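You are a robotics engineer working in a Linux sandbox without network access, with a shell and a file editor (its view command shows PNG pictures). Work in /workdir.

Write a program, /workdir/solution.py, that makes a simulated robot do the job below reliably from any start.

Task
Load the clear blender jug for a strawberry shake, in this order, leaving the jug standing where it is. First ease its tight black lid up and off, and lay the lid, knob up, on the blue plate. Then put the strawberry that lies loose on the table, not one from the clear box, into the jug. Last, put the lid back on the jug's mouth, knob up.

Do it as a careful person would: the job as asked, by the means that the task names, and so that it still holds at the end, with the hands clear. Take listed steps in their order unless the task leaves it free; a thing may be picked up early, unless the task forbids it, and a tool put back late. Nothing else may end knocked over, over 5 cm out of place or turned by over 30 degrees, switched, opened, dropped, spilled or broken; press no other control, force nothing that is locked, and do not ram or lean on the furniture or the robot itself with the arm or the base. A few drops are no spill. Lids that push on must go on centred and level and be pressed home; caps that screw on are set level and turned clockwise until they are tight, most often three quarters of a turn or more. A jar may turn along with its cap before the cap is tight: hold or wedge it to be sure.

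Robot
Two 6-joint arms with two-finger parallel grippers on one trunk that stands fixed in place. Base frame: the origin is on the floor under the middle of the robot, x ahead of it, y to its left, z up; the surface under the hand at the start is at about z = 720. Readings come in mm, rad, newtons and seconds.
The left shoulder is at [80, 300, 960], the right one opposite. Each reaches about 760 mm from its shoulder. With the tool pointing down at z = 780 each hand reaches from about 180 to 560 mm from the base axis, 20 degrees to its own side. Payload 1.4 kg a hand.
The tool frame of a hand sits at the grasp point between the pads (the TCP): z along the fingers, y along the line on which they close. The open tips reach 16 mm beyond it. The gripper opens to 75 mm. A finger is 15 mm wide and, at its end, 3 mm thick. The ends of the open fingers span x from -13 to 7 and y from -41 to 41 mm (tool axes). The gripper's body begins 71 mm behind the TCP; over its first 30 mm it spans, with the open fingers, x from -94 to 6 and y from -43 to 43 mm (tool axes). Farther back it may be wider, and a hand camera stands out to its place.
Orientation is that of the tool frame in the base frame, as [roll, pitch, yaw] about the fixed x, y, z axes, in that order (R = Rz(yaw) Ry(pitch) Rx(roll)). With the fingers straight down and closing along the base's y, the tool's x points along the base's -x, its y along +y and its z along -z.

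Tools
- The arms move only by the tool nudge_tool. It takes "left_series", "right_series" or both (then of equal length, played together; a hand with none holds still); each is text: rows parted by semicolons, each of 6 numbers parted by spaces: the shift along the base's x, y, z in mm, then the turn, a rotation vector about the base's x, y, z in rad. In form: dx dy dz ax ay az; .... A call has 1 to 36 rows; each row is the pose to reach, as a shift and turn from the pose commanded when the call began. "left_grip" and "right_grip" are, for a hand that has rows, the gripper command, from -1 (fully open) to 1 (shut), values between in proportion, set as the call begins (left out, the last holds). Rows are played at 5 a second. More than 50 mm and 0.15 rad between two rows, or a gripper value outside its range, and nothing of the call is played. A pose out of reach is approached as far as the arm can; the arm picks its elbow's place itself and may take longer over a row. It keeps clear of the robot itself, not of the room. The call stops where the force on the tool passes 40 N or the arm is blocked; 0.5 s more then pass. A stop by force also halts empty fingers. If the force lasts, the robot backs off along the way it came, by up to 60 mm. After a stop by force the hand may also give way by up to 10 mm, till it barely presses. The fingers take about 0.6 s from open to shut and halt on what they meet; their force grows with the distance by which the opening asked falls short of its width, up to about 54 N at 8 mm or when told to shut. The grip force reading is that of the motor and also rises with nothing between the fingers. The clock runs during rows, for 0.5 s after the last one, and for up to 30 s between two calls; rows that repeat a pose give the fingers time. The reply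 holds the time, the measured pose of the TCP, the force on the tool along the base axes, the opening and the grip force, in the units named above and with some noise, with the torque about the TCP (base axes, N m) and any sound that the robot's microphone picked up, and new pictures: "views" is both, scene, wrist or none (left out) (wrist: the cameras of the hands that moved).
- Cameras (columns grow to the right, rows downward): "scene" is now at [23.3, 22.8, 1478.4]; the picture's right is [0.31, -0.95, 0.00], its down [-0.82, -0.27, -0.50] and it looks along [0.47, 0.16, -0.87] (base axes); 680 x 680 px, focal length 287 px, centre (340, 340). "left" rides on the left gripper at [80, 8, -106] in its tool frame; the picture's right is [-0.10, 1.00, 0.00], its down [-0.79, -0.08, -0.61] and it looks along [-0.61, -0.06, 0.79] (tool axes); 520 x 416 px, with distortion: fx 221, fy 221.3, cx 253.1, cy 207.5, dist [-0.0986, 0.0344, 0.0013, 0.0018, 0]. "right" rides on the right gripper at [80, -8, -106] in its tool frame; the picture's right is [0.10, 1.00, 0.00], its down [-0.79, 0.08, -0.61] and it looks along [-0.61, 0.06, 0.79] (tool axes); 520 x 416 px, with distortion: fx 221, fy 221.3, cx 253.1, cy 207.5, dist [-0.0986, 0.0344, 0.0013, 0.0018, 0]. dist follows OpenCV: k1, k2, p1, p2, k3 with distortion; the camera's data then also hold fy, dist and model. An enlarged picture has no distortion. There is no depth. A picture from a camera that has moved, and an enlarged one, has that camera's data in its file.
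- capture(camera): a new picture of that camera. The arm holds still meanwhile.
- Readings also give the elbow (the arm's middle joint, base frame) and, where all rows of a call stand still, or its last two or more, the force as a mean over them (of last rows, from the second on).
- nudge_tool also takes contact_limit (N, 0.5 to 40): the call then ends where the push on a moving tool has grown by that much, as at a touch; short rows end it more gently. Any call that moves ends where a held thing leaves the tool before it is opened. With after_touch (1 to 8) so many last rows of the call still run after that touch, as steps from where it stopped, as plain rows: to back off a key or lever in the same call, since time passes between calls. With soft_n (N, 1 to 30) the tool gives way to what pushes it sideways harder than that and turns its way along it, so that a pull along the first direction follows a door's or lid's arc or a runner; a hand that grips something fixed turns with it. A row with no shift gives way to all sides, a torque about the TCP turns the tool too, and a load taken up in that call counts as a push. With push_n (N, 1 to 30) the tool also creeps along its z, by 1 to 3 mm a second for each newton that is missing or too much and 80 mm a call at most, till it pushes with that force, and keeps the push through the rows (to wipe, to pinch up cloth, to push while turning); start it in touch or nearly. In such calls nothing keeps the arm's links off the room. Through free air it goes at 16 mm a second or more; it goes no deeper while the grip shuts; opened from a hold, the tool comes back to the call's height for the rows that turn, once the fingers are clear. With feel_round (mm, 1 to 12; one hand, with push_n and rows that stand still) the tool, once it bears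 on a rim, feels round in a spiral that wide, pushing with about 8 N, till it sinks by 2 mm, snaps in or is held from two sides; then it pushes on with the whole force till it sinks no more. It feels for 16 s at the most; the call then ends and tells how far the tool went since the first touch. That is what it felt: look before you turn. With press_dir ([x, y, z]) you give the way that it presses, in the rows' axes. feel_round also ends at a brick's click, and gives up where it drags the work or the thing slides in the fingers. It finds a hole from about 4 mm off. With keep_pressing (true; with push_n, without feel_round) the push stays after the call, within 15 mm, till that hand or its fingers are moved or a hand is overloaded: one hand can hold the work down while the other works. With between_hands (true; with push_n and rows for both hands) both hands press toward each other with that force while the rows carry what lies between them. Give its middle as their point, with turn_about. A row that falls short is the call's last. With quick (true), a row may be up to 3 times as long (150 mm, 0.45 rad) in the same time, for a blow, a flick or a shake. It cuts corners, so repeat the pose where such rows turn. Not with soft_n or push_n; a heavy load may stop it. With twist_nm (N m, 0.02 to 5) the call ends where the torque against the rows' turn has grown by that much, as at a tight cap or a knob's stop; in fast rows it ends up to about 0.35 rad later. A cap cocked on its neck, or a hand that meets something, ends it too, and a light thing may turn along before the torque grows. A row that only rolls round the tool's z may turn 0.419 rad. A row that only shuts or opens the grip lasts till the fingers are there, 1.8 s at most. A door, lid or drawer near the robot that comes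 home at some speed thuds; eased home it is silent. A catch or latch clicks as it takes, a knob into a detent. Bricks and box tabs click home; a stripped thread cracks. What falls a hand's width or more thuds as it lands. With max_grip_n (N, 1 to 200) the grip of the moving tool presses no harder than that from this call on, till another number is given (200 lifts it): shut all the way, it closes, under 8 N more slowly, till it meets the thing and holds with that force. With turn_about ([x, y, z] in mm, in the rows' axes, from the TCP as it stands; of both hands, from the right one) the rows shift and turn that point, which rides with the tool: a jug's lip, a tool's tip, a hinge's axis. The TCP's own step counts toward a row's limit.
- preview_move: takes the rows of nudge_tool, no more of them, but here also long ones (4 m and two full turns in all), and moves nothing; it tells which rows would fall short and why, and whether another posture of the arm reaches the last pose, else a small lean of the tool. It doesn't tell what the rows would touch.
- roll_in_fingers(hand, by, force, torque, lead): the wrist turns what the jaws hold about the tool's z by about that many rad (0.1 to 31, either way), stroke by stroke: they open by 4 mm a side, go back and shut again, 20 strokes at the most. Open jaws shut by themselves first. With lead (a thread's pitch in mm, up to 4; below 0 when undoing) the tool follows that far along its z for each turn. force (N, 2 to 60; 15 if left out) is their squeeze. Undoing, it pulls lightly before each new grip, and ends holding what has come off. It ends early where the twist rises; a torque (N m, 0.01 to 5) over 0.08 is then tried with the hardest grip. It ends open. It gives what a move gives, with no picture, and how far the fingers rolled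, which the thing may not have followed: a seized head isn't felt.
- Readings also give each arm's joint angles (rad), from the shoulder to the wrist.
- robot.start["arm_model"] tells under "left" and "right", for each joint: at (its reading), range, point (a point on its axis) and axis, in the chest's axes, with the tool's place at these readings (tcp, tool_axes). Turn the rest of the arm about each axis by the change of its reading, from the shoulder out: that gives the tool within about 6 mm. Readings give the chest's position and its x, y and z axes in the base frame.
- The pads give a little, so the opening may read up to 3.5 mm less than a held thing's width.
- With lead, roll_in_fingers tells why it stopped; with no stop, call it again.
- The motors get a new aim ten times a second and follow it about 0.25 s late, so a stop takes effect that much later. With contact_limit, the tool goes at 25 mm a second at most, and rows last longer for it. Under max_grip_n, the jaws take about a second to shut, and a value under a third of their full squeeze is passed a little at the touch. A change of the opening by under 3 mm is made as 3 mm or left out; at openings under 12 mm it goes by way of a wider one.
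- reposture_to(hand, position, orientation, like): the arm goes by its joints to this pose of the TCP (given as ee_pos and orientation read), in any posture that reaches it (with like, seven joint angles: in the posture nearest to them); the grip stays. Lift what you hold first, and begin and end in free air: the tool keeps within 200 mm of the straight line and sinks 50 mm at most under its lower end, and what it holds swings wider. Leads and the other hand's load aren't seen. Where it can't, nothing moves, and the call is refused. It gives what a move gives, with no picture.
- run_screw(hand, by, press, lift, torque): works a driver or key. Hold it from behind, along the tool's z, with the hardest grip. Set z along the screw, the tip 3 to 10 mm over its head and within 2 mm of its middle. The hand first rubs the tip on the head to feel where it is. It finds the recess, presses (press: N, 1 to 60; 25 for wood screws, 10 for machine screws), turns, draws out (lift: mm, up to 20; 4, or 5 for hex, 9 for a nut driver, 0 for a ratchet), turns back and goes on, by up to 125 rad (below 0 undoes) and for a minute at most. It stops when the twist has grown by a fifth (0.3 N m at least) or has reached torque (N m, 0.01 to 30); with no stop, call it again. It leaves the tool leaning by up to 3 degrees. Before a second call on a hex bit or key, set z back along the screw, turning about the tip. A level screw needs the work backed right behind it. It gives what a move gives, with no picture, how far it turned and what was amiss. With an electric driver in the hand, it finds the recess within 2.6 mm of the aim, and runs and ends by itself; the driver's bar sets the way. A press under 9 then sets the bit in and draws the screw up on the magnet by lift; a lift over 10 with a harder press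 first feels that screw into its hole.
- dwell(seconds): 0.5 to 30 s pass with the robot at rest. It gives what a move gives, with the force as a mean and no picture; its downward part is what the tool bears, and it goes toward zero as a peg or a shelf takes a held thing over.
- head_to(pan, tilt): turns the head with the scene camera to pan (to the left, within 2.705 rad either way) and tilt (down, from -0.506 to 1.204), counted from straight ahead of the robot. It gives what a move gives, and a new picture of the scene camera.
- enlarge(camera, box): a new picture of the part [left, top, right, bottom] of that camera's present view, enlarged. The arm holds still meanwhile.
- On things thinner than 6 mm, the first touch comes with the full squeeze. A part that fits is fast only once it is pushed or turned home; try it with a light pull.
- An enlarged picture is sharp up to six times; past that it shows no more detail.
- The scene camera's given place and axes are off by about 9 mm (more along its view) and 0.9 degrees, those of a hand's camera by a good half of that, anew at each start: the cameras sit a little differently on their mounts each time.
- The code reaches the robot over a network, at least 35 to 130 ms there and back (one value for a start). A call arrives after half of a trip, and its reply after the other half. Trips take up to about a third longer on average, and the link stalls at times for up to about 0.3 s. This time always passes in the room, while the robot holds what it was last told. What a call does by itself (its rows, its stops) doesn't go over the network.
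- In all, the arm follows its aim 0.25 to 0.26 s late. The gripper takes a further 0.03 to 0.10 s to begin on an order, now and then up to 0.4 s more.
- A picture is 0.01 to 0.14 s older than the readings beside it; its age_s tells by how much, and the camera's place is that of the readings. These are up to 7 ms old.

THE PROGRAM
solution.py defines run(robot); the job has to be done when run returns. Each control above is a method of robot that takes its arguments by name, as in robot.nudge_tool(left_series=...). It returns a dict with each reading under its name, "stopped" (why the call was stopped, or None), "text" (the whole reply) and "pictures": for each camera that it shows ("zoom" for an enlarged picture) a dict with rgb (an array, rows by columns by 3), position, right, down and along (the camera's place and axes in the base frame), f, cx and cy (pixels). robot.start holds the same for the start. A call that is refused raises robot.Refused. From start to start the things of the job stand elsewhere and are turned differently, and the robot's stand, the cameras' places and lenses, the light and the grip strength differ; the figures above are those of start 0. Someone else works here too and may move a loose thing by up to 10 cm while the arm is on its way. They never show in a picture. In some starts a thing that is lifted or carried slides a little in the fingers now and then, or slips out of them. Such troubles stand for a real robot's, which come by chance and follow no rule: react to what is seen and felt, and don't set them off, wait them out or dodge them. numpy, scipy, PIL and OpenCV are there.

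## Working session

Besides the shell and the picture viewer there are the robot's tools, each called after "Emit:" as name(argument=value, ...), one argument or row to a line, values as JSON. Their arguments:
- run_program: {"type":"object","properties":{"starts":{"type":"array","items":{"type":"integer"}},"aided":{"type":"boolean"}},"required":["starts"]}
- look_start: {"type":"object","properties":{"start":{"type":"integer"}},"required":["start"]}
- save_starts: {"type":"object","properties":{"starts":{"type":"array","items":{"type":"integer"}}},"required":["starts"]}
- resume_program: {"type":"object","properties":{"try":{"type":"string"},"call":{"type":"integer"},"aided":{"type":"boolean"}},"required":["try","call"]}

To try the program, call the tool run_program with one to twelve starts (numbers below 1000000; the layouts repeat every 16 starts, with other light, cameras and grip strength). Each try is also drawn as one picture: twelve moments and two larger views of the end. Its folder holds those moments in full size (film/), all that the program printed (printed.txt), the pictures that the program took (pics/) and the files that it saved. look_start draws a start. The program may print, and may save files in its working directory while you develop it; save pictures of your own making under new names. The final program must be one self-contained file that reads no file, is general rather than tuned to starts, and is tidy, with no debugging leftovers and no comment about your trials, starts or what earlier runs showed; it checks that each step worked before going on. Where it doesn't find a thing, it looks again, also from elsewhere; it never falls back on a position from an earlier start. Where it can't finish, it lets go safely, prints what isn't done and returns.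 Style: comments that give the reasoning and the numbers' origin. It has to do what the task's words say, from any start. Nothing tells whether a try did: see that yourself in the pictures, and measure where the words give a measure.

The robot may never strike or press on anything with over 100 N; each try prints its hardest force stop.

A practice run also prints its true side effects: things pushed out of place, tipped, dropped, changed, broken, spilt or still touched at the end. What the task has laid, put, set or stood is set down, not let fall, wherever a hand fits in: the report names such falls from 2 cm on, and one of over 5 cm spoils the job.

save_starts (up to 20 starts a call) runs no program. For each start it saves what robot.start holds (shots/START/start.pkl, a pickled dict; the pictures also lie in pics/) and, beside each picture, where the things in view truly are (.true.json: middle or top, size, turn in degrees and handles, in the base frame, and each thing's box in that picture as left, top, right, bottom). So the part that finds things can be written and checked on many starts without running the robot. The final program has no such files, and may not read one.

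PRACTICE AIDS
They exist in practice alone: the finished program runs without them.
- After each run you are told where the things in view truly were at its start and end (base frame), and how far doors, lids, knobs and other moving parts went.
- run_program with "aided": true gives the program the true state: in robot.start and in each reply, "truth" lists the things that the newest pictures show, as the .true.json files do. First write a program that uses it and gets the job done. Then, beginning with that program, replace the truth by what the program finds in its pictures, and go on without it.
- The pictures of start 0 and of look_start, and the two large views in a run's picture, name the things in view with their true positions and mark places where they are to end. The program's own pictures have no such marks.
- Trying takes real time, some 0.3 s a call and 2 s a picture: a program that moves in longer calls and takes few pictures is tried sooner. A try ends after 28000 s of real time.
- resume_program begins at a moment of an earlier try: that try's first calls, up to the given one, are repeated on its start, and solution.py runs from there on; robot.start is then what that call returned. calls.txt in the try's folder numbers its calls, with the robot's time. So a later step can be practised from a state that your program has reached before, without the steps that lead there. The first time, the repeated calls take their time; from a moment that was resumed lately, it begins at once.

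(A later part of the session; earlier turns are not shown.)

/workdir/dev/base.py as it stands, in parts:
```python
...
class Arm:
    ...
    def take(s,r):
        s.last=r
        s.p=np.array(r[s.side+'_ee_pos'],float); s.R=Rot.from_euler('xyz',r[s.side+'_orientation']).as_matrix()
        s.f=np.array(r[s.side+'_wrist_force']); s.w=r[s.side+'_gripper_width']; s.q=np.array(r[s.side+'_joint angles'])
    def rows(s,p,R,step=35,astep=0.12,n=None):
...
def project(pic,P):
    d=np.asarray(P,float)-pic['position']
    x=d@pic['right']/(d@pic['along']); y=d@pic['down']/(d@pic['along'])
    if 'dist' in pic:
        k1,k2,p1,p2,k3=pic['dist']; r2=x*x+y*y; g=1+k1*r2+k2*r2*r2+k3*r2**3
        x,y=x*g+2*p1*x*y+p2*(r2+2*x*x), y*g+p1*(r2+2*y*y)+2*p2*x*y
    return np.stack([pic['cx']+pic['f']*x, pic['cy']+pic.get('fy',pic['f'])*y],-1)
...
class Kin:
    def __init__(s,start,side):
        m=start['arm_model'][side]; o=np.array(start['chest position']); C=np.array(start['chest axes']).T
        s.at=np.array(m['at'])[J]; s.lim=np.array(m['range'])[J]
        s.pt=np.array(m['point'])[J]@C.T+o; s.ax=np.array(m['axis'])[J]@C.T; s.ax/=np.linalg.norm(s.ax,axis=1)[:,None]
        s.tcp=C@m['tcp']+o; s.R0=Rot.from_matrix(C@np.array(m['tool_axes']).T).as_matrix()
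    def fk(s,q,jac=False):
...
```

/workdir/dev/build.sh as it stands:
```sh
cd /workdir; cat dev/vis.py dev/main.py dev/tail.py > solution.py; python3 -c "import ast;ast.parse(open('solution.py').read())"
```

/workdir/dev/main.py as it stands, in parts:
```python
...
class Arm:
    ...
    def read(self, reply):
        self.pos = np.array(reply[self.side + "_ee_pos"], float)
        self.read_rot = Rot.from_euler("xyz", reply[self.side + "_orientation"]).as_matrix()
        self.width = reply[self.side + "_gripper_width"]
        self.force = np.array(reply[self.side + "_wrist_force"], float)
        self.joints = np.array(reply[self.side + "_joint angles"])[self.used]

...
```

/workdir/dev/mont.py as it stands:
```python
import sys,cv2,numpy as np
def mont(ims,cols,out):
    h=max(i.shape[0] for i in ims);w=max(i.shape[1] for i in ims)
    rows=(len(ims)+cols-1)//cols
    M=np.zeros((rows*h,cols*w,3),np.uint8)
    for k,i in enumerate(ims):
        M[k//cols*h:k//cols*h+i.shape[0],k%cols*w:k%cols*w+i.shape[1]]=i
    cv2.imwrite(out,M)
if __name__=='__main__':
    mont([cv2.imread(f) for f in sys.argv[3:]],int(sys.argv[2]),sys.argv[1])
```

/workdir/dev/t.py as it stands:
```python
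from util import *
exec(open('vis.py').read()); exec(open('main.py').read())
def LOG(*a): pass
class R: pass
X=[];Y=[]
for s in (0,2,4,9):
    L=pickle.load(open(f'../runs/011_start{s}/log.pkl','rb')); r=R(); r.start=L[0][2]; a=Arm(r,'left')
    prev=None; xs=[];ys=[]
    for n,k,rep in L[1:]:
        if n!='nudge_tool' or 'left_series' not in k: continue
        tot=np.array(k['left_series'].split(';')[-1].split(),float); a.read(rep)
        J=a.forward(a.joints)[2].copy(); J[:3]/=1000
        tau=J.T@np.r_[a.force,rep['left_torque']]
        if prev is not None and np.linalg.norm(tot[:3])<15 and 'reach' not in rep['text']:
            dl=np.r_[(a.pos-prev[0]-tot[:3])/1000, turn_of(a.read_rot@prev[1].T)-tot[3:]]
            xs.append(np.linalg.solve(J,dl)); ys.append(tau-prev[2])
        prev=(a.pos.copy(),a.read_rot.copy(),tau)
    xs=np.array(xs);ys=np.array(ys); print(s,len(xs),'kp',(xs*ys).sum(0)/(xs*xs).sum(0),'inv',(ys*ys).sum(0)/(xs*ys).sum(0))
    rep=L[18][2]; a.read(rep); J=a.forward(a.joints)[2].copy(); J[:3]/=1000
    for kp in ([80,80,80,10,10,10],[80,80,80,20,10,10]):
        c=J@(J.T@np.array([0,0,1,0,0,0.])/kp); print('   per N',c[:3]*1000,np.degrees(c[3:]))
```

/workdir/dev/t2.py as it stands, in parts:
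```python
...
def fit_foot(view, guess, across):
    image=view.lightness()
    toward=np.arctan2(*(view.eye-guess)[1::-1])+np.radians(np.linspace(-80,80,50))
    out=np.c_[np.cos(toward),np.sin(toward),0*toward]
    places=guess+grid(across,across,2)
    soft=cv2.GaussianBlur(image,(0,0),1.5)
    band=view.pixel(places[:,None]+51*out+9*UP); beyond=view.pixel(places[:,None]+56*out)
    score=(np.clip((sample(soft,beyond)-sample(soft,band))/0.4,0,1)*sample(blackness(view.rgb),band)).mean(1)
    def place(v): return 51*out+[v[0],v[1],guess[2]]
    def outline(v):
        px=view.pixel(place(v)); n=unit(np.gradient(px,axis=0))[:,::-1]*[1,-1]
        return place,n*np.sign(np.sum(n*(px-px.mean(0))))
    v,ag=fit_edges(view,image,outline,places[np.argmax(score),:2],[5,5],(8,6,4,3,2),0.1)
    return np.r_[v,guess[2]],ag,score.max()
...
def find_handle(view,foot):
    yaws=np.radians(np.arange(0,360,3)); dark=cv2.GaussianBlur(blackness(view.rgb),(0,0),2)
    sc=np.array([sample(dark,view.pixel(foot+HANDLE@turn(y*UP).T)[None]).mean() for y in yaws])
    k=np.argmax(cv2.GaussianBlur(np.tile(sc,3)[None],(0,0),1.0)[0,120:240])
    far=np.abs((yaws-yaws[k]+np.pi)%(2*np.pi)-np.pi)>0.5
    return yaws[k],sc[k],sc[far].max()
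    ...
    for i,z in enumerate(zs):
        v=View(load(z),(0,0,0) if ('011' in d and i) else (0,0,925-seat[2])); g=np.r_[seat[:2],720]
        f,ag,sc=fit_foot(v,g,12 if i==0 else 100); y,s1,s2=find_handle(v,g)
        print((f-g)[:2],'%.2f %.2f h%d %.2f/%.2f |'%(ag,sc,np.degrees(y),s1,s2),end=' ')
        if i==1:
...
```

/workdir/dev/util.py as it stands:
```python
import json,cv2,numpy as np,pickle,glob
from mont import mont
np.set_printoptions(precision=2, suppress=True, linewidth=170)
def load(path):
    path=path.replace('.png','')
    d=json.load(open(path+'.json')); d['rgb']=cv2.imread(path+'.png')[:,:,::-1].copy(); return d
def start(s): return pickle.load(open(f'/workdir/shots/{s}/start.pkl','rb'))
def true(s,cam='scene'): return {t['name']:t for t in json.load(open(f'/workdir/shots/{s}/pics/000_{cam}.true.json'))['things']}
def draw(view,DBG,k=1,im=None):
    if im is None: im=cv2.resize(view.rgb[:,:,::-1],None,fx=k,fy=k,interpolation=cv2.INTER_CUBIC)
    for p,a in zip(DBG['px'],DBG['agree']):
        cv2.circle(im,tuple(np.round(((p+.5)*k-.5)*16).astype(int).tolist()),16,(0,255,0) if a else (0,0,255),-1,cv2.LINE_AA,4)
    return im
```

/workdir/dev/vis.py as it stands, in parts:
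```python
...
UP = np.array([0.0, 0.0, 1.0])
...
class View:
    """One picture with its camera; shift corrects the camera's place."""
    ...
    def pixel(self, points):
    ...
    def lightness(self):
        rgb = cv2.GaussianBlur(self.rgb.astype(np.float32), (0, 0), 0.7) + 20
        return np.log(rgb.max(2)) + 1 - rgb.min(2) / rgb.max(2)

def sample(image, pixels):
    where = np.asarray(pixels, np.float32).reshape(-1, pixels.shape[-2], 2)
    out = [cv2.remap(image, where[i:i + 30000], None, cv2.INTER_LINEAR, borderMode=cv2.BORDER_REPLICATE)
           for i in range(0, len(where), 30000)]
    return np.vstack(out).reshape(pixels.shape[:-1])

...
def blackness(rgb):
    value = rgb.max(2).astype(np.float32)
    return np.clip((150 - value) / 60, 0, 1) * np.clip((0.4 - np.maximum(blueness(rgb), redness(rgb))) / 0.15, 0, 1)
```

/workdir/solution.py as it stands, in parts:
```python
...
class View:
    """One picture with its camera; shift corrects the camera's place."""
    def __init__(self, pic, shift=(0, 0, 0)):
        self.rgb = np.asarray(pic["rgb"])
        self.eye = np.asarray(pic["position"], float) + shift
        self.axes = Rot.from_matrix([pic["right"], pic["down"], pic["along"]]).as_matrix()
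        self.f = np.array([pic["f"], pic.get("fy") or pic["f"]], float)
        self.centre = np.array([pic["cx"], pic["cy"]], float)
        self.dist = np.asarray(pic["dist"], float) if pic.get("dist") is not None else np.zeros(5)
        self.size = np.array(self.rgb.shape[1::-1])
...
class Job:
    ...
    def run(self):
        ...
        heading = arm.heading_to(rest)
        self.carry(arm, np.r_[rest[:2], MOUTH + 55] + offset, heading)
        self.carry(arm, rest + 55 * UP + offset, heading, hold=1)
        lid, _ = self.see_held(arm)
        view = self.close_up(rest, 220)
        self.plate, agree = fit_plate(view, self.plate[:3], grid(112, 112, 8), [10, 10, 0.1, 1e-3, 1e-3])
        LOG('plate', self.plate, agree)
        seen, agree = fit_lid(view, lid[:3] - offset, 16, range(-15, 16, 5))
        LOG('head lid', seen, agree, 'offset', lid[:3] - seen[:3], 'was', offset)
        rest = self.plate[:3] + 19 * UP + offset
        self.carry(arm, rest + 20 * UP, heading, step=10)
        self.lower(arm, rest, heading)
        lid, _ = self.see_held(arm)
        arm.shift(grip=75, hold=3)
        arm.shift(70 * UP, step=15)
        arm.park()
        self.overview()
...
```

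View /workdir/dev/m.png

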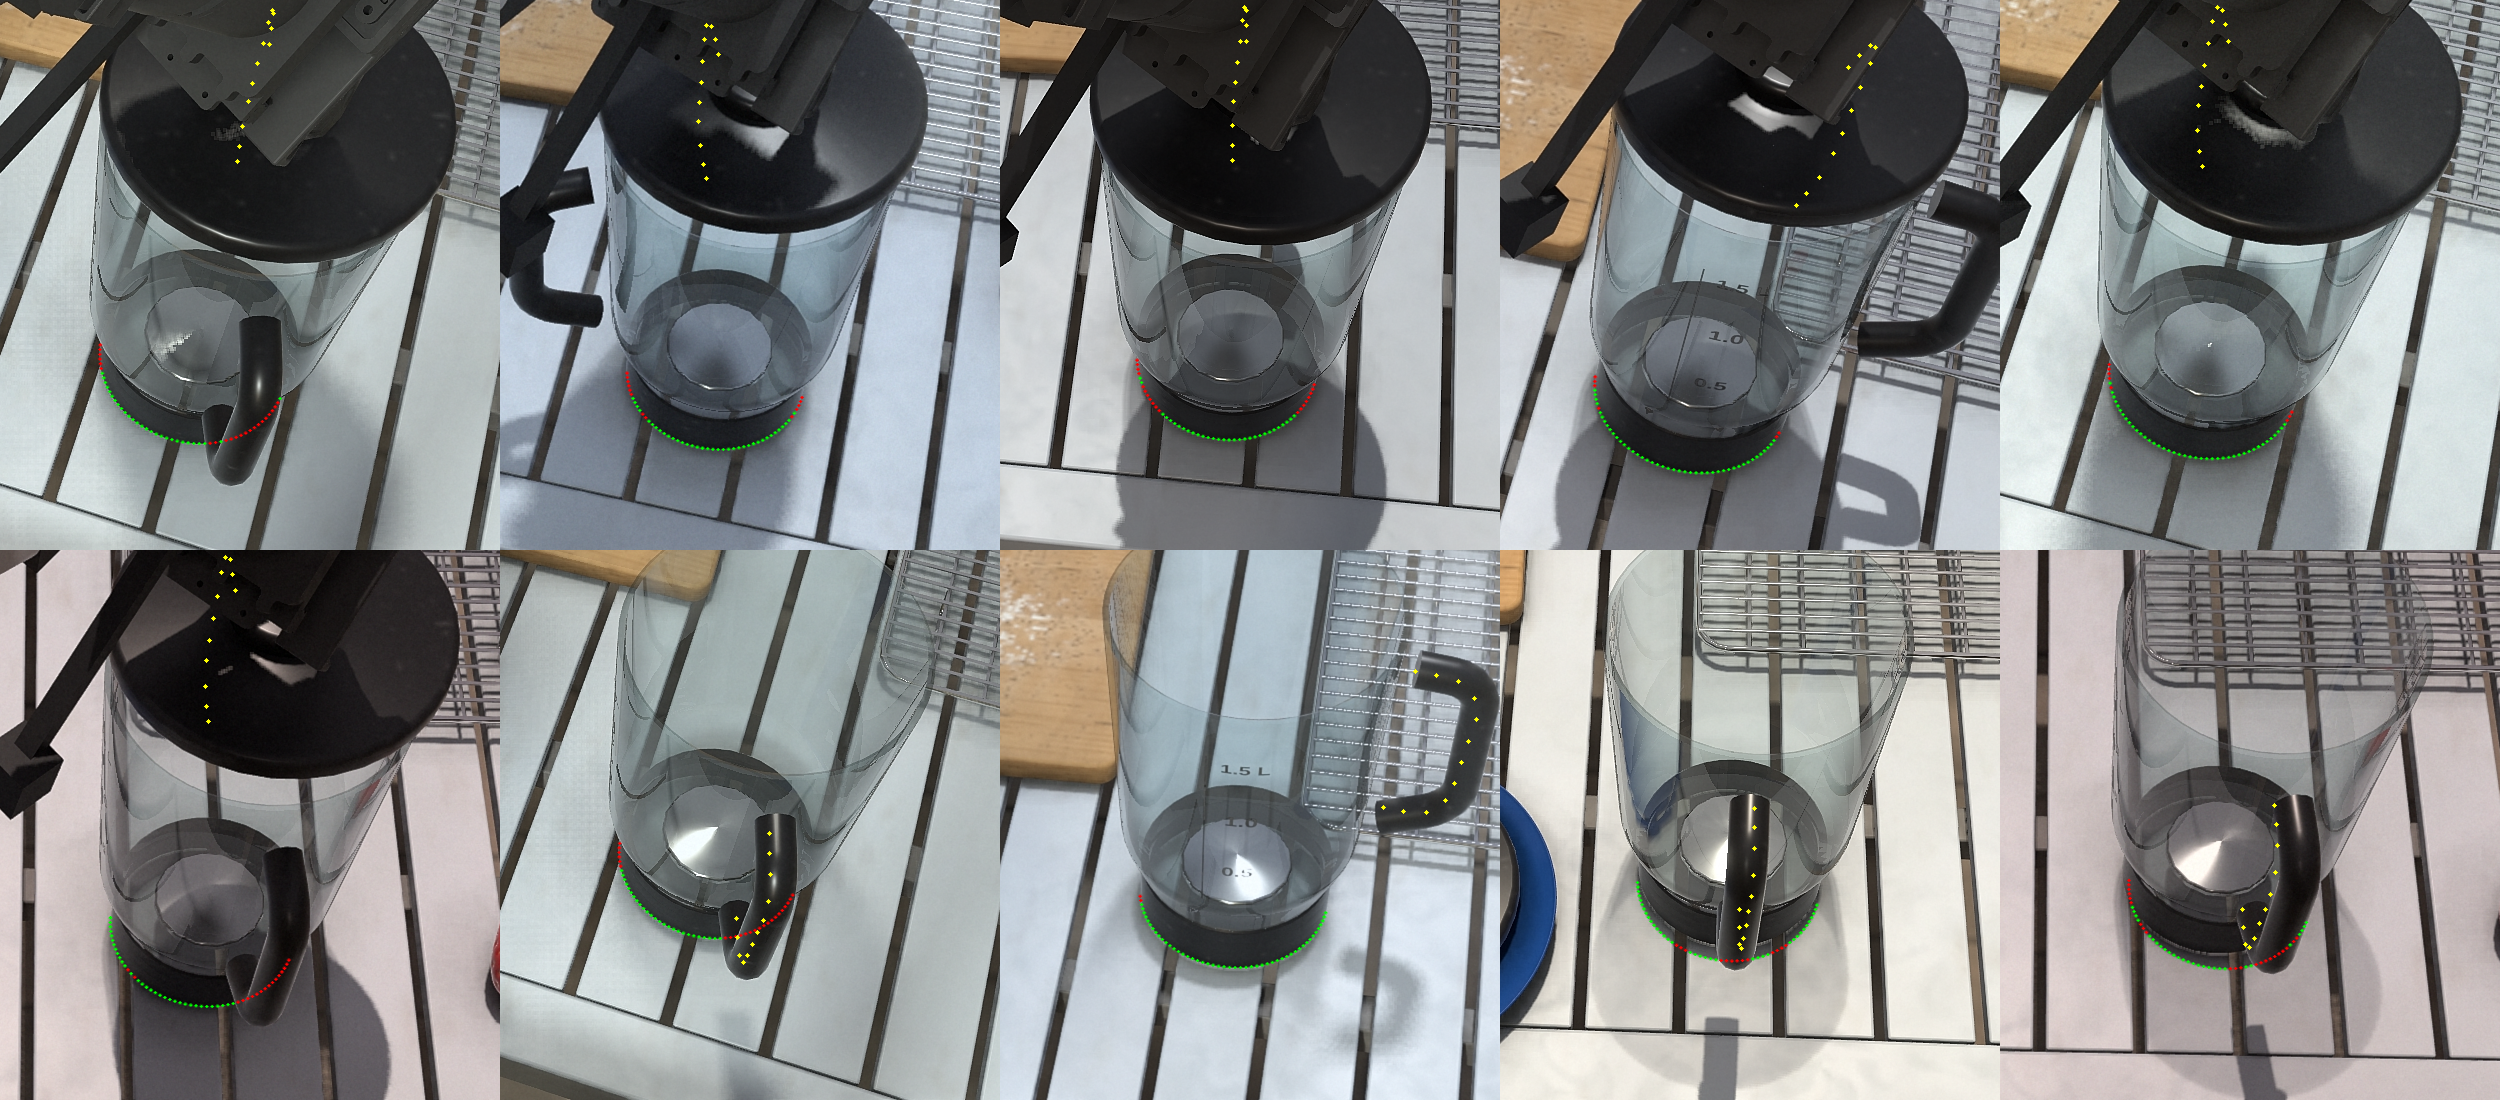

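```bash
cd /workdir/dev; sed -i 's/rep=L\[18\]\[2\]/rep=[x[2] for x in L[15:] if x[0]=="nudge_tool"][0]/' t.py; python3 t.py
python3 - <<'E'
s=open('t2.py').read()
a=s.index("    soft=cv2.Gauss"); b=s.index("    def place(v)")
s=s[:a]+'''    band=np.maximum(*[sample(image,view.pixel(places[:,None]+51*out+h*UP)) for h in (4,12)])
    beyond=sample(image,view.pixel(places[:,None]+54*out))
    dark=np.clip((np.percentile(image,2)+0.8-band)/0.5,0,1)
    score=(np.clip((beyond-band)/0.3,0,1)*dark).mean(1)
'''+s[b:]
s=s.replace("(8,6,4,3,2)","(5,4,3,2)")
s=s.replace("dark=cv2.GaussianBlur(blackness(view.rgb),(0,0),2)","dark=-cv2.GaussianBlur(view.lightness(),(0,0),5)")
s=s.replace("(0,0,0) if ('011' in d and i) else ","")
s=s.replace("'%.2f %.2f h%d %.2f/%.2f |'%(ag,sc,np.degrees(y),s1,s2)","'%.2f %.2f'%(ag,sc),'h%d %.2f/%.2f |'%(np.degrees(y),s1,s2) if ('011' in d and i==1) else '|'")
open('t2.py','w').write(s)
E
python3 t2.py
```

```text
0 30 kp [-2.74 40.14 88.47  2.81 -2.18  0.61] inv [-5265.3    350.14   363.51   892.53  -248.71   793.27]
   per N [ 3.28 -2.46  6.67] [-0.88 -1.18 -0.01]
   per N [ 2.11 -1.6   5.49] [-0.62 -0.83 -0.01]
2 28 kp [ 28.79  34.1   92.17 -10.83  -5.49   1.78] inv [1617.69  668.34  617.15 -728.18 -208.79  804.38]
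   per N [ 3.62 -1.65  9.73] [-0.71 -1.58 -0.01]
   per N [ 2.26 -1.05  8.19] [-0.51 -1.12 -0.01]
4 29 kp [-45.08  54.03  82.18 -10.37  12.33 -11.09] inv [-2038.38   242.7    419.26  -384.81   322.63  -134.35]
   per N [ 2.99 -2.58  7.32] [-0.95 -1.11 -0.  ]
   per N [ 1.91 -1.67  6.33] [-0.69 -0.8  -0.  ]
9 29 kp [  0.15  39.29 114.84 -23.22  -0.95  -9.05] inv [512049.19    528.26    312.13   -447.69  -4010.06   -132.24]
   per N [ 2.73 -2.73  8.85] [-1.16 -1.14  0.02]
   per N [ 1.71 -1.66  7.56] [-0.83 -0.82  0.02]
010_start0 true yaw -164.0: [-0.56  1.86] 0.58 0.55 | [-0.39  1.8 ] 0.56 0.33 | [-0.39  1.81] 0.56 0.34 | 
010_start1 true yaw 112.0: [-1.18  2.67] 0.74 0.63 | [62.45 96.61] 0.26 0.45 | [-1.16  2.6 ] 0.72 0.43 | 
010_start12 true yaw -10.0: [-1.14 -2.43] 0.64 0.62 | [-1.07 -2.45] 0.62 0.40 | [-1.03 -2.4 ] 0.62 0.43 | 
010_start5 true yaw -90.0: [-0.04 -2.3 ] 0.92 0.75 | [ 0.01 -2.25] 0.88 0.64 | [ 0.1  -2.25] 0.90 0.60 | 
010_start7 true yaw -2.0: [-2.12 -1.8 ] 0.86 0.77 | [-2.12 -1.8 ] 0.84 0.55 | [-2.14 -1.68] 0.84 0.56 | 
010_start9 true yaw -174.0: [-0.03 -0.61] 0.66 0.58 | [ 0.11 -0.53] 0.68 0.44 | [ 0.13 -0.69] 0.66 0.44 | 
011_start0 true yaw -164.0: [-0.93  1.86] 0.56 0.57 | [-0.91  1.92] 0.58 0.67 h195 -4.25/-4.81 | [-0.84  1.81] 0.56 0.30 | [-0.79  1.79] 0.58 0.57 | 
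011_start2 true yaw -90.0: [-0.04 -2.27] 0.94 0.74 | [-0.1  -2.39] 0.94 0.81 h270 -4.41/-4.71 | [-0.06 -2.28] 0.94 0.61 | [-0.16 -2.29] 0.94 0.75 | 
011_start4 true yaw 179.0: [ 0.21 -0.84] 0.40 0.52 | [-8.85 -0.26] 0.74 0.72 h180 -4.15/-4.92 | [ 0.19 -0.88] 0.44 0.33 | [ 0.04 -1.24] 0.44 0.54 | 
011_start9 true yaw -174.0: [-5.73 -5.23] 0.20 0.58 | [-10.32  -3.74] 0.58 0.72 h186 -4.14/-4.44 | [-0.66 -0.37] 0.68 0.45 | [-7.24 -4.7 ] 0.18 0.59 | 
```

```bash
cd /workdir/dev; cat > t3.py <<'E'
from util import *
exec(open('vis.py').read())
import re
ims=[]
for s in (4,9,0):
    d=f'../runs/011_start{s}'; seat=np.array(re.search(r'seat \[(.*?)\]',open(d+'/log.txt').read()).group(1).split(),float)
    zs=sorted(glob.glob(d+'/pics/*zoom.png'))
    for i in (0,2):
        v=View(load(zs[i]),(0,0,925-seat[2])); c=v.pixel(np.r_[seat[:2],730]).astype(int)
        im=v.rgb[c[1]-90:c[1]+110,c[0]-130:c[0]+130,::-1]; ims.append(cv2.resize(((im/255.)**0.6*255).astype(np.uint8),None,fx=2.4,fy=2.4))
mont([ims[i] for i in (0,2,4,1,3,5)],3,'m.png')
E
python3 t3.py
```

```text
(no output)
```

View /workdir/dev/m.png

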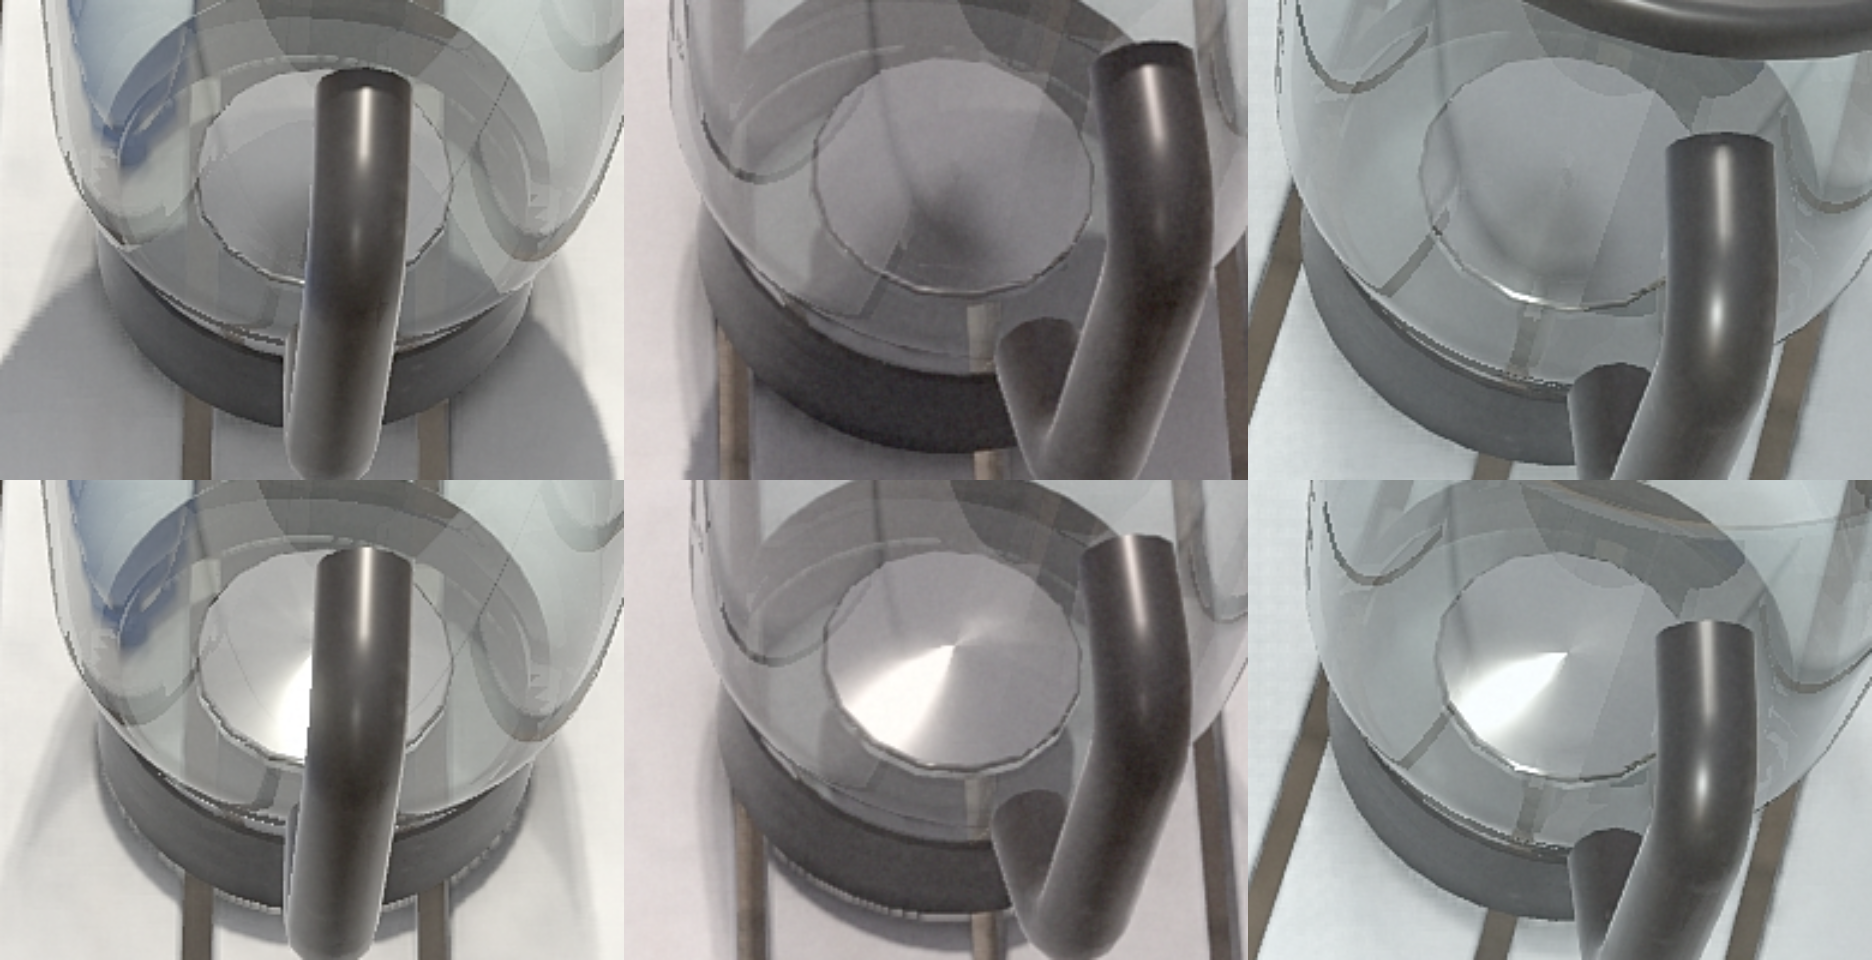

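```bash
cd /workdir/dev; mkdir -p old; cp vis.py main.py tail.py old/; cat > vis.py <<'E'
"""Load the blender jug: lid onto the plate, strawberry into the jug, lid back on.

The head camera finds the things and checks the result of each step. Its picture and the
arms' readings disagree by a centimetre or two, so the hand cameras guide every grasp, and
each arm first looks at the seated lid to learn where the jug's mouth is in its own readings.
All things are located by fitting the outline of a body of revolution to a picture.
Units are mm, rad and N; poses are in the base frame.
"""
import cv2
import numpy as np
from scipy.spatial.transform import Rotation

UP = np.array([0.0, 0.0, 1.0])


def turn(vector):
    return Rotation.from_rotvec(vector).as_matrix()


def turn_of(matrix):
    return Rotation.from_matrix(matrix).as_rotvec()


def unit(vector):
    return np.asarray(vector, float) / np.linalg.norm(vector, axis=-1, keepdims=True)


def level_direction(angle):
    return np.stack([np.cos(angle), np.sin(angle), 0 * angle], -1)


def apart(a, b):
    """The horizontal distance between two places."""
    return np.hypot(a[0] - b[0], a[1] - b[1])


def revolve(profile, count=90):
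    """Points of a body of revolution about z, from (radius, height) pairs."""
    around = level_direction(np.linspace(0, 2 * np.pi, count, endpoint=False))
    return np.vstack([radius * around + height * UP for radius, height in profile])


def grid(x, y, step, heights=(0,)):
    return np.array([[a, b, c] for a in np.arange(-x, x + 1, step)
                     for b in np.arange(-y, y + 1, step) for c in heights], float)


def block(low, high):
    """Points that fill a box, at most 12 mm apart."""
    ticks = [np.linspace(a, b, int(np.ceil((b - a) / 12)) + 1) for a, b in zip(low, high)]
    return np.stack(np.meshgrid(*ticks), -1).reshape(-1, 3)


# ---------------------------------------------------------------------------------------
# Shapes. The table's height is given; the things' sizes are measured from their pictures.

TABLE = 720.0
JUG_HEIGHT = 205.0
MOUTH = TABLE + JUG_HEIGHT
WALL_RADIUS = 66.5   # middle of the jug's 3 mm wall
FOOT_RADIUS = 51.0   # the dark ring that the jug stands on
# Centre line of the 18 mm handle, from the middle of the mouth, when it points along x.
HANDLE = np.array([[r, 0, -depth] for r, depth in [
    (76, 28), (86, 28), (96, 29), (105, 37), (108, 50), (107, 65),
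    (106, 80), (105, 95), (103, 108), (95, 119), (84, 122), (74, 122)]], float)
HANDLE_RADIUS = 9.0

# The lid's origin is the middle of the face that rests on the jug's rim. It is split into
# convex parts: top, knob and the skirt that goes into the mouth (with 3 mm of play).
# A lid pose is (x, y, z, lean about x, lean about y).
LID = [revolve([(73.5, 0.4), (73.5, 8.2), (72.3, 10.3), (70.6, 11.2), (24, 16)]),
       revolve([(24.6, 16), (24.6, 21.9), (22.9, 24.6), (18, 25.2)], 30),
       revolve([(62, 0), (62, -12.5)])]
KNOB_FOOT = 16.0      # the knob is only 9 mm tall, so the fingertips go right down to its foot
LID_ON_PLATE = 19.0   # the skirt's depth plus the thickness of the plate's floor
PLATE = [revolve([(99, 17), (99, 20)])]

# The strawberry is a blunt cone along x with its origin in the widest ring, near the leaves.
# A strawberry pose is (x, y, z, yaw, pitch).
BERRY = [revolve([(3, -36), (7, -34), (12, -28), (15.6, -21), (19.3, -13), (21.4, -7), (22.3, -3),
                  (22.3, 1), (21.8, 5), (20.3, 9), (14, 12)], 24)[:, [2, 0, 1]]]
BERRY_RADIUS = 22.0
BERRY_AREA = 1500.0   # of its outline, in mm^2
BERRY_IN_JUG = 57.0   # height of its middle over the table when it lies on the jug's floor

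# The middle and the half sizes of the part of the table that the arms can work on.
WORK_MIDDLE = np.array([520.0, 0.0, 0.0])
WORK_HALF = (280, 600)


def lid_rotation(pose):
    return turn([pose[3], pose[4], 0.0])


def berry_rotation(pose):
    return turn(pose[3] * UP) @ turn([0.0, pose[4], 0.0])


# ---------------------------------------------------------------------------------------
# Seeing

class View:
    """One picture with its camera; shift corrects the camera's place."""

    def __init__(self, picture, shift=(0, 0, 0)):
        self.rgb = np.asarray(picture["rgb"])
        self.size = np.array(self.rgb.shape[1::-1])
        self.eye = np.asarray(picture["position"], float) + shift
        self.axes = Rotation.from_matrix([picture["right"], picture["down"], picture["along"]]).as_matrix()
        self.f = np.array([picture["f"], picture.get("fy") or picture["f"]], float)
        self.centre = np.array([picture["cx"], picture["cy"]], float)
        self.dist = np.zeros(5) if picture.get("dist") is None else np.asarray(picture["dist"], float)

    def pixel(self, points):
        local = (np.asarray(points, float) - self.eye) @ self.axes.T
        depth = np.maximum(local[..., 2], 1.0)
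        x, y = local[..., 0] / depth, local[..., 1] / depth
        k1, k2, p1, p2, k3 = self.dist
        r2 = x * x + y * y
        gain = 1 + r2 * (k1 + r2 * (k2 + r2 * k3))
        bent = np.stack([x * gain + 2 * p1 * x * y + p2 * (r2 + 2 * x * x),
                         y * gain + p1 * (r2 + 2 * y * y) + 2 * p2 * x * y], -1)
        return bent * self.f + self.centre

    def ray(self, pixels):
        flat = (np.reshape(pixels, (-1, 1, 2)) - self.centre) / self.f
        xy = cv2.undistortPoints(flat, np.eye(3), self.dist).reshape(np.shape(pixels))
        return unit(np.concatenate([xy, np.ones_like(xy[..., :1])], -1) @ self.axes)

    def on_plane(self, pixels, z):
        ray = self.ray(pixels)
        return self.eye + ray * (z - self.eye[2]) / np.minimum(ray[..., 2:], -1e-6)

    def pixel_area(self, point):
        """How many mm^2 a pixel covers at that point, square to the line of sight."""
        a, b, c = self.ray(self.pixel(point) + np.array([[0, 0], [1, 0], [0, 1]]))
        return np.linalg.norm(np.cross(b - a, c - a)) * np.sum((point - self.eye) ** 2)

    def shows(self, pixels):
        return np.all((pixels >= 2) & (pixels < self.size - 3), -1)

    # The colour measures are ratios, so that exposure and shadows hardly change them.
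    # The 20 grey levels added to each divisor keep the grain of dark pixels from counting.

    def channels(self):
        return cv2.GaussianBlur(self.rgb.astype(np.float32), (0, 0), 0.7).transpose(2, 0, 1)

    def lightness(self):
        """Low on black things; higher on anything that is brighter or has a colour."""
        rgb = self.channels() + 20
        return np.log(rgb.max(0)) + 1 - rgb.min(0) / rgb.max(0)

    def blueness(self):
        r, _, b = self.channels()
        return (b - r) / (b + 20)

    def redness(self):
        r, g, b = self.channels()
        return (r - np.maximum(g, b)) / (r + 20)

    def blackness(self):
        """1 on dark pixels without colour, falling to 0 on bright or coloured ones."""
        colour = np.maximum(self.blueness(), self.redness())
        return np.clip((150 - self.channels().max(0)) / 60, 0, 1) * np.clip((0.4 - colour) / 0.15, 0, 1)


def sample(image, pixels):
    """The image's values at these pixels, in batches that cv2.remap can take."""
    where = np.asarray(pixels, np.float32).reshape(-1, pixels.shape[-2], 2)
    values = [cv2.remap(image, where[i:i + 30000], None, cv2.INTER_LINEAR, borderMode=cv2.BORDER_REPLICATE)
              for i in range(0, len(where), 30000)]
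    return np.vstack(values).reshape(pixels.shape[:-1])


def edge_offsets(image, pixels, normals, reach):
    """For each outline point: how far out along its normal the image steps up, and by how much.

    A step has to be sharp and to last for 6 pixels, which rules out thin highlights.
    """
    n = 12
    steps = np.arange(-reach - 6.5, reach + 6.6, 0.5)
    side = normals[:, ::-1] * [1, -1]
    lines = pixels[:, None] + normals[:, None] * steps[:, None]
    profile = sum(sample(image, lines + side[:, None] * k) for k in (-1, 0, 1)) / 3
    window = np.lib.stride_tricks.sliding_window_view(profile, 2 * n + 1, axis=1)
    sharp = window[..., n + 2] - window[..., n - 2]
    lasting = window[..., n + 3:].min(-1) - np.median(window[..., :n - 1], -1)
    steps = steps[n:-n]
    merit = np.sqrt(np.maximum(sharp, 0) * np.maximum(lasting, 0)) * (1 - 0.5 * (steps / reach) ** 2)
    best = 1 + np.argmax(merit[:, 1:-1], 1)
    each = np.arange(len(best))
    a, b, c = (sharp[each, best + k] for k in (-1, 0, 1))
    between = np.clip((a - c) / np.minimum(2 * (a - 2 * b + c), -1e-6), -1, 1)
    return steps[best] + 0.5 * between, np.minimum(b, lasting[each, best])


def fit_edges(view, image, outline, start, spread, reaches):
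    """Moves a model's outline onto the image's edges by robust least squares.

    outline(values) gives a function that places the outline's points, and their normals in
    the picture. spread is how far each value is expected from start; reaches is the search
    range in pixels of each round. Returns the values and the share of the outline that lies
    on an edge, which is the measure of whether the thing is really there.
    """
    start, spread = np.asarray(start, float), np.asarray(spread, float)
    values = start.copy()
    for reach in reaches:
        place, normals = outline(values)
        pixels = view.pixel(place(values))
        offsets, rise = edge_offsets(image, pixels, normals, reach)
        trust = np.clip(rise / 0.1 - 1, 0, 1) * view.shows(pixels)   # steps under 0.1 are grain
        slopes = 100 * np.stack([np.sum((view.pixel(place(values + d)) - pixels) * normals, 1)
                                 for d in np.diag(spread / 100)], 1)
        step = np.zeros(len(values))
        for width in (reach, reach / 2, reach / 3, max(reach / 4, 0.7)):
            weighted = slopes.T * trust / (1 + ((offsets - slopes @ step) / width) ** 2) ** 2
            step = np.linalg.solve(weighted @ slopes + np.eye(len(values)),
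                                   weighted @ offsets + (start - values) / spread)
        values += step * spread
    on_edge = (np.abs(offsets - slopes @ step) < 1.2) & (trust > 0.3)
    LOG_OUTLINE(pixels, on_edge)
    return values, on_edge.mean()


def outward_normals(curve, tangents):
    normals = unit(tangents)[:, ::-1] * [1, -1]
    return normals * np.sign(np.sum(normals * (curve - curve.mean(0))))


def silhouette(view, points):
    """Which points of a convex body form its outline, and the outline's normals."""
    pixels = view.pixel(points)
    index = cv2.convexHull(pixels.astype(np.float32), returnPoints=False).ravel()
    hull = pixels[index]
    return index, outward_normals(hull, np.roll(hull, -1, 0) - np.roll(hull, 1, 0))


def fit_body(view, image, parts, rotation, start, spread, reach):
    """Fits a body made of convex parts that is lower in the image than its surroundings."""
    def outline(values):
        placed = [part @ rotation(values).T + values[:3] for part in parts]
        found = [silhouette(view, points) for points in placed]
        hulls = [view.pixel(points[index]).astype(np.float32) for points, (index, _) in zip(placed, found)]
        free = np.array([all(cv2.pointPolygonTest(other, p.tolist(), True) < -1.5
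                             for other in hulls if other is not hull) for hull in hulls for p in hull])
        points = np.vstack([part[index] for part, (index, _) in zip(parts, found)])[free]
        return (lambda v: points @ rotation(v).T + v[:3]), np.vstack([n for _, n in found])[free]

    reach = max(4, int(reach * view.f[0] / np.linalg.norm(start[:3] - view.eye)))
    reaches = (reach, max(4, reach * 2 // 3), max(4, reach // 2), 4, 3, 3, 2)
    return fit_edges(view, image, outline, start, spread, reaches)


def fit_disc(view, image, inside, parts, guess, shifts, spread, band):
    """Tries a lid or plate at all shifts from the guessed pose and refines the four best.

    A place scores where the image rises across the rim (sampled band mm to either side)
    and has the right colour, told by inside, within it.
    """
    soft = cv2.GaussianBlur(image, (0, 0), max(0.6, 0.25 * band * view.f[0] / np.linalg.norm(guess[:3] - view.eye)))
    body = parts[0] @ lid_rotation(guess).T
    index, _ = silhouette(view, body + guess[:3])
    rim = body[index][np.linspace(0, len(index) - 1, 40).astype(int)]
    outward = unit(rim * [1, 1, 0]) * band
    places = guess[:3] + shifts[:, None]
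    inner, outer = view.pixel(places + rim - outward), view.pixel(places + rim + outward)
    rise = np.clip((sample(soft, outer) - sample(soft, inner)) / 0.4, 0, 1)
    core = sample(inside, view.pixel(places + rim[::2] * [0.6, 0.6, 1])).mean(1)
    score = np.where(view.shows(outer), rise * sample(inside, inner), 0.2).mean(1) * (0.5 + 0.5 * core)
    fits = []
    for _ in range(min(4, len(shifts))):
        best = shifts[np.argmax(score)]
        score[np.linalg.norm(shifts - best, axis=1) < 1.5 * band] = -1
        fits.append(fit_body(view, image, parts, lid_rotation, guess + np.r_[best, 0, 0], spread, 1.6 * band))
    return max(fits, key=lambda fit: fit[1])


FREE = (10, 10, 10, 0.08, 0.08)     # spread of a disc whose height and lean are open
FLAT = (10, 10, 0.1, 0.001, 0.001)  # and of one that lies level at a known height


def fit_lid(view, guess, shifts, spread=FREE):
    return fit_disc(view, view.lightness(), view.blackness(), LID, guess, shifts, spread, band=5)


def fit_plate(view, guess, shifts):
    blue = view.blueness()   # about 0.6 on the plate; at most 0.25 on white in bluish light
    pose, match = fit_disc(view, -blue, np.clip((blue - 0.25) / 0.15, 0, 1), PLATE,
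                           np.r_[guess, 0, 0], shifts, FLAT, band=8)
    return pose[:3], match


def fit_foot(view, guess, across):
    """Fits the near arc of the jug's foot, the one edge of the jug not seen through glass."""
    image = view.lightness()
    toward = view.eye - guess
    arc = level_direction(np.arctan2(toward[1], toward[0]) + np.radians(np.linspace(-80, 80, 50)))
    places = guess + grid(across, across, 2)
    soft = cv2.GaussianBlur(image, (0, 0), 1.5)
    on_foot = view.pixel(places[:, None] + FOOT_RADIUS * arc + 9 * UP)
    on_table = view.pixel(places[:, None] + (FOOT_RADIUS + 5) * arc)
    rise = np.clip((sample(soft, on_table) - sample(soft, on_foot)) / 0.4, 0, 1)
    start = places[np.argmax((rise * sample(view.blackness(), on_foot)).mean(1))]

    def place(values):
        return FOOT_RADIUS * arc + np.r_[values, guess[2]]

    def outline(values):
        pixels = view.pixel(place(values))
        return place, outward_normals(pixels, np.gradient(pixels, axis=0))

    values, match = fit_edges(view, image, outline, start[:2], (5, 5), (6, 4, 3, 2))
    return np.r_[values, guess[2]], match


def fit_handle(view, mouth):
    """The handle's centre line: of all ways it could point, the darkest. Needs the lid off."""
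    image = cv2.GaussianBlur(view.lightness(), (0, 0), 5)
    lines = np.array([HANDLE @ turn(yaw * UP).T for yaw in np.radians(np.arange(0, 360, 3))])
    return lines[np.argmin(sample(image, view.pixel(mouth + lines)).mean(1))]


def red_spots(view, z):
    """The red patches of a picture, as places at height z with their areas in strawberries."""
    red = (view.redness() > 0.33).astype(np.uint8)   # about half of a strawberry's redness
    _, _, stats, middles = cv2.connectedComponentsWithStats(red)
    spots = []
    for pixels, middle in zip(stats[1:, cv2.CC_STAT_AREA], middles[1:]):
        place = view.on_plane(middle, z)
        if pixels >= 12 and np.all(np.abs(place - WORK_MIDDLE)[:2] < WORK_HALF):
            spots.append((place, pixels * view.pixel_area(place) / BERRY_AREA))
    return spots


def lone_berries(view, z):
    """Places of red patches of one strawberry's size. Those in the box have red neighbours."""
    spots = red_spots(view, z)
    return [place for place, size in spots if 0.4 < size < 1.7
            and sum(area for other, area in spots if apart(other, place) < 70) < 1.9]


def fit_berry(view, place, yaws, height_spread):
    """Fits the strawberry to a red patch; the patch's middle lies 7 mm tipward of the widest ring."""
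    image = -view.redness()
    fits = [fit_body(view, image, BERRY, berry_rotation, np.r_[place + 7 * level_direction(yaw), yaw, 0],
                     (10, 10, height_spread, 0.4, 0.1), reach=8) for yaw in yaws]
    return max(fits, key=lambda fit: fit[1])

E
cat > main.py <<'E'

# ---------------------------------------------------------------------------------------
# Moving

class Setback(Exception):
    """A step didn't work this time; it is begun again from a fresh look."""


# Corners of the fully open finger on the +y side that the hand camera sees in outline, and
# the middle of the fingertips' lower corners (tool frame).
FINGER = np.array([[-35.3, 37.5, -29.9], [-3.2, 37.5, 14.6], [8.8, 38.8, 17.0],
                   [7.4, 45.1, -11.2], [8.2, 60.7, -51.2]])
TIP = np.array([8.0, 0.0, 16.5])
OPEN = 75.0
# Stiffness of the joints in N m/rad, from the way the hand sags under a load.
STIFFNESS = np.array([80, 80, 80, 10, 10, 10])
ELBOW_MAX = 2.72   # folded further, the arm refuses poses although the joint has range left
HIGH = MOUTH + 65  # with the TCP this high, the hand and a held strawberry pass over the jug


def hand_rotation(heading, tilt):
    """Fingers down, then raised by tilt toward heading; the camera is on the lower side."""
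    return turn(heading * UP) @ turn([0, -tilt, 0]) @ np.diag([-1.0, 1.0, -1.0])


def hand_points(opening):
    """Points that fill the fingers, gripper, wrist, camera and its stalk (tool frame)."""
    half = opening / 2
    finger = np.vstack([block((-10, half, 0), (9, half + 5, 17)), block((-25, half, -15), (9, half + 10, -6)),
                        block((-40, half, -35), (9, half + 17, -25)), block((-55, half, -71), (9, half + 24, -45))])
    return np.vstack([finger, finger * [1, -1, 1], block((-94, -45, -170), (6, 45, -71)),
                      block((-120, -45, -250), (0, 45, -170)), block((6, -15, -120), (60, 15, -96)),
                      block((60, -28, -126), (100, 28, -86))])


class Arm:
    """One arm with its hand camera.

    The joints are soft and stick, so every move is reckoned from the measured pose and not
    from the commanded one: whatever sag there is then stays compensated.
    """

    def __init__(self, robot, side):
        self.robot, self.side = robot, side
        self.sign = 1 if side == "left" else -1
        model = robot.start["arm_model"][side]
        chest, axes = np.array(robot.start["chest position"]), np.array(robot.start["chest axes"])
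        self.used = [i for i, (low, high) in enumerate(model["range"]) if high > low]
        self.home = np.array(model["at"])[self.used]
        self.limits = np.array(model["range"])[self.used] + [0.08, -0.08]
        self.limits[2, 1] = min(self.limits[2, 1], ELBOW_MAX)
        self.pivots = np.array(model["point"])[self.used] @ axes + chest
        self.hinges = unit(np.array(model["axis"])[self.used] @ axes)
        self.home_pos = np.array(model["tcp"]) @ axes + chest
        self.home_rot = Rotation.from_matrix((np.array(model["tool_axes"]) @ axes).T).as_matrix()
        self.bend = np.eye(3)             # from the tool's read orientation to its true one
        self.camera_shift = np.zeros(3)   # from the camera's given place to its true one
        self.offset = np.zeros(3)         # from the head camera's coordinates to this arm's, at the jug
        self.way_out = None               # pose above the work by which the hand has come
        self.held_width = None            # the opening on what it holds; None when empty
        self.taken_at = None              # way_out and pose of the last grasp
        self.read(robot.start)

    def read(self, reply):
        self.pos = np.array(reply[self.side + "_ee_pos"], float)
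        self.read_rot = Rotation.from_euler("xyz", reply[self.side + "_orientation"]).as_matrix()
        self.width = reply[self.side + "_gripper_width"]
        self.joints = np.array(reply[self.side + "_joint angles"])[self.used]

    @property
    def rot(self):
        return self.read_rot @ self.bend

    def forward(self, joints):
        """The tool's position, orientation and Jacobian at these joint angles."""
        rot, shift, pivots, hinges = np.eye(3), np.zeros(3), [], []
        for hinge, pivot, angle in zip(self.hinges, self.pivots, joints - self.home):
            pivots.append(rot @ pivot + shift)
            hinges.append(rot @ hinge)
            step = turn(hinge * angle)
            shift, rot = rot @ (pivot - step @ pivot) + shift, rot @ step
        pos = rot @ self.home_pos + shift
        return pos, rot @ self.home_rot, np.c_[np.cross(hinges, pos - np.array(pivots)), hinges].T

    def reaches(self, pos, rot):
        """Damped least squares within the joints' ranges; a radian counts as 200 mm."""
        joints, scale = self.home.copy(), np.array([1, 1, 1, 200, 200, 200.0])
        for _ in range(40):
            at, facing, slopes = self.forward(joints)
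            miss = np.r_[pos - at, turn_of(rot @ self.bend.T @ facing.T)] * scale
            if np.linalg.norm(miss) < 0.5:
                return True
            slopes = slopes * scale[:, None]
            step = np.linalg.solve(slopes.T @ slopes + 25 * np.eye(6), slopes.T @ miss)
            joints = np.clip(joints + step * min(1, 0.3 / np.abs(step).max()), *self.limits.T)
        return False

    def heading_to(self, point):
        return np.arctan2(point[1] - self.pivots[0][1], point[0] - self.pivots[0][0])

    def shift(self, by=(0, 0, 0), twist=(0, 0, 0), step=30.0, hold=0, opening=None, **options):
        """One straight move in rows of step mm and 0.11 rad, with hold more rows to settle."""
        total = np.r_[by, twist].astype(float)
        count = min(36 - hold, int(np.ceil(max(np.linalg.norm(by) / step, np.linalg.norm(twist) / 0.11, 1))))
        rows = [total * min(1, (i + 1) / count) for i in range(count + hold)]
        options[self.side + "_series"] = "; ".join(" ".join("%.4f" % v for v in row) for row in rows)
        if opening is not None:
            options[self.side + "_grip"] = float(np.clip(1 - 2 * opening / OPEN, -1, 1))
        reply = self.robot.nudge_tool(**options)
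        self.read(reply)
        LOG(self.side, 't', reply['t'], 'pos', self.pos, 'by', total[:3], 'f', np.array(reply[self.side + '_wrist_force']), 'w', self.width, reply['stopped'] or '')
        # The pads give by up to 3.5 mm; fingers that have shut twice as far have lost their hold.
        if self.held_width and (self.width < self.held_width - 7 or "left the tool" in str(reply["stopped"])):
            self.held_width = None
            raise Setback("it slipped out of the %s hand" % self.side)
        if reply["stopped"]:
            raise Setback("the %s arm was stopped: %s" % (self.side, reply["stopped"]))

    def trim(self, pos, rot, **options):
        self.shift(pos - self.pos, turn_of(rot @ self.rot.T), **options)

    def go(self, pos, rot, **options):
        """Goes to a pose in free air, to within the 12 mm that the joints' friction allows."""
        for _ in range(3):
            self.trim(pos, rot, **options)
            if np.linalg.norm(self.pos - pos) < 12:
                return
        raise Setback("the %s hand doesn't get to its place" % self.side)

    def enter(self, pos, rot, **options):
        """Goes to a pose above the work and keeps it as the way out."""
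        self.leave()
        self.go(pos, rot, **options)
        self.way_out = pos, rot

    def leave(self):
        if self.way_out:
            self.go(*self.way_out, step=20)
            self.way_out = None

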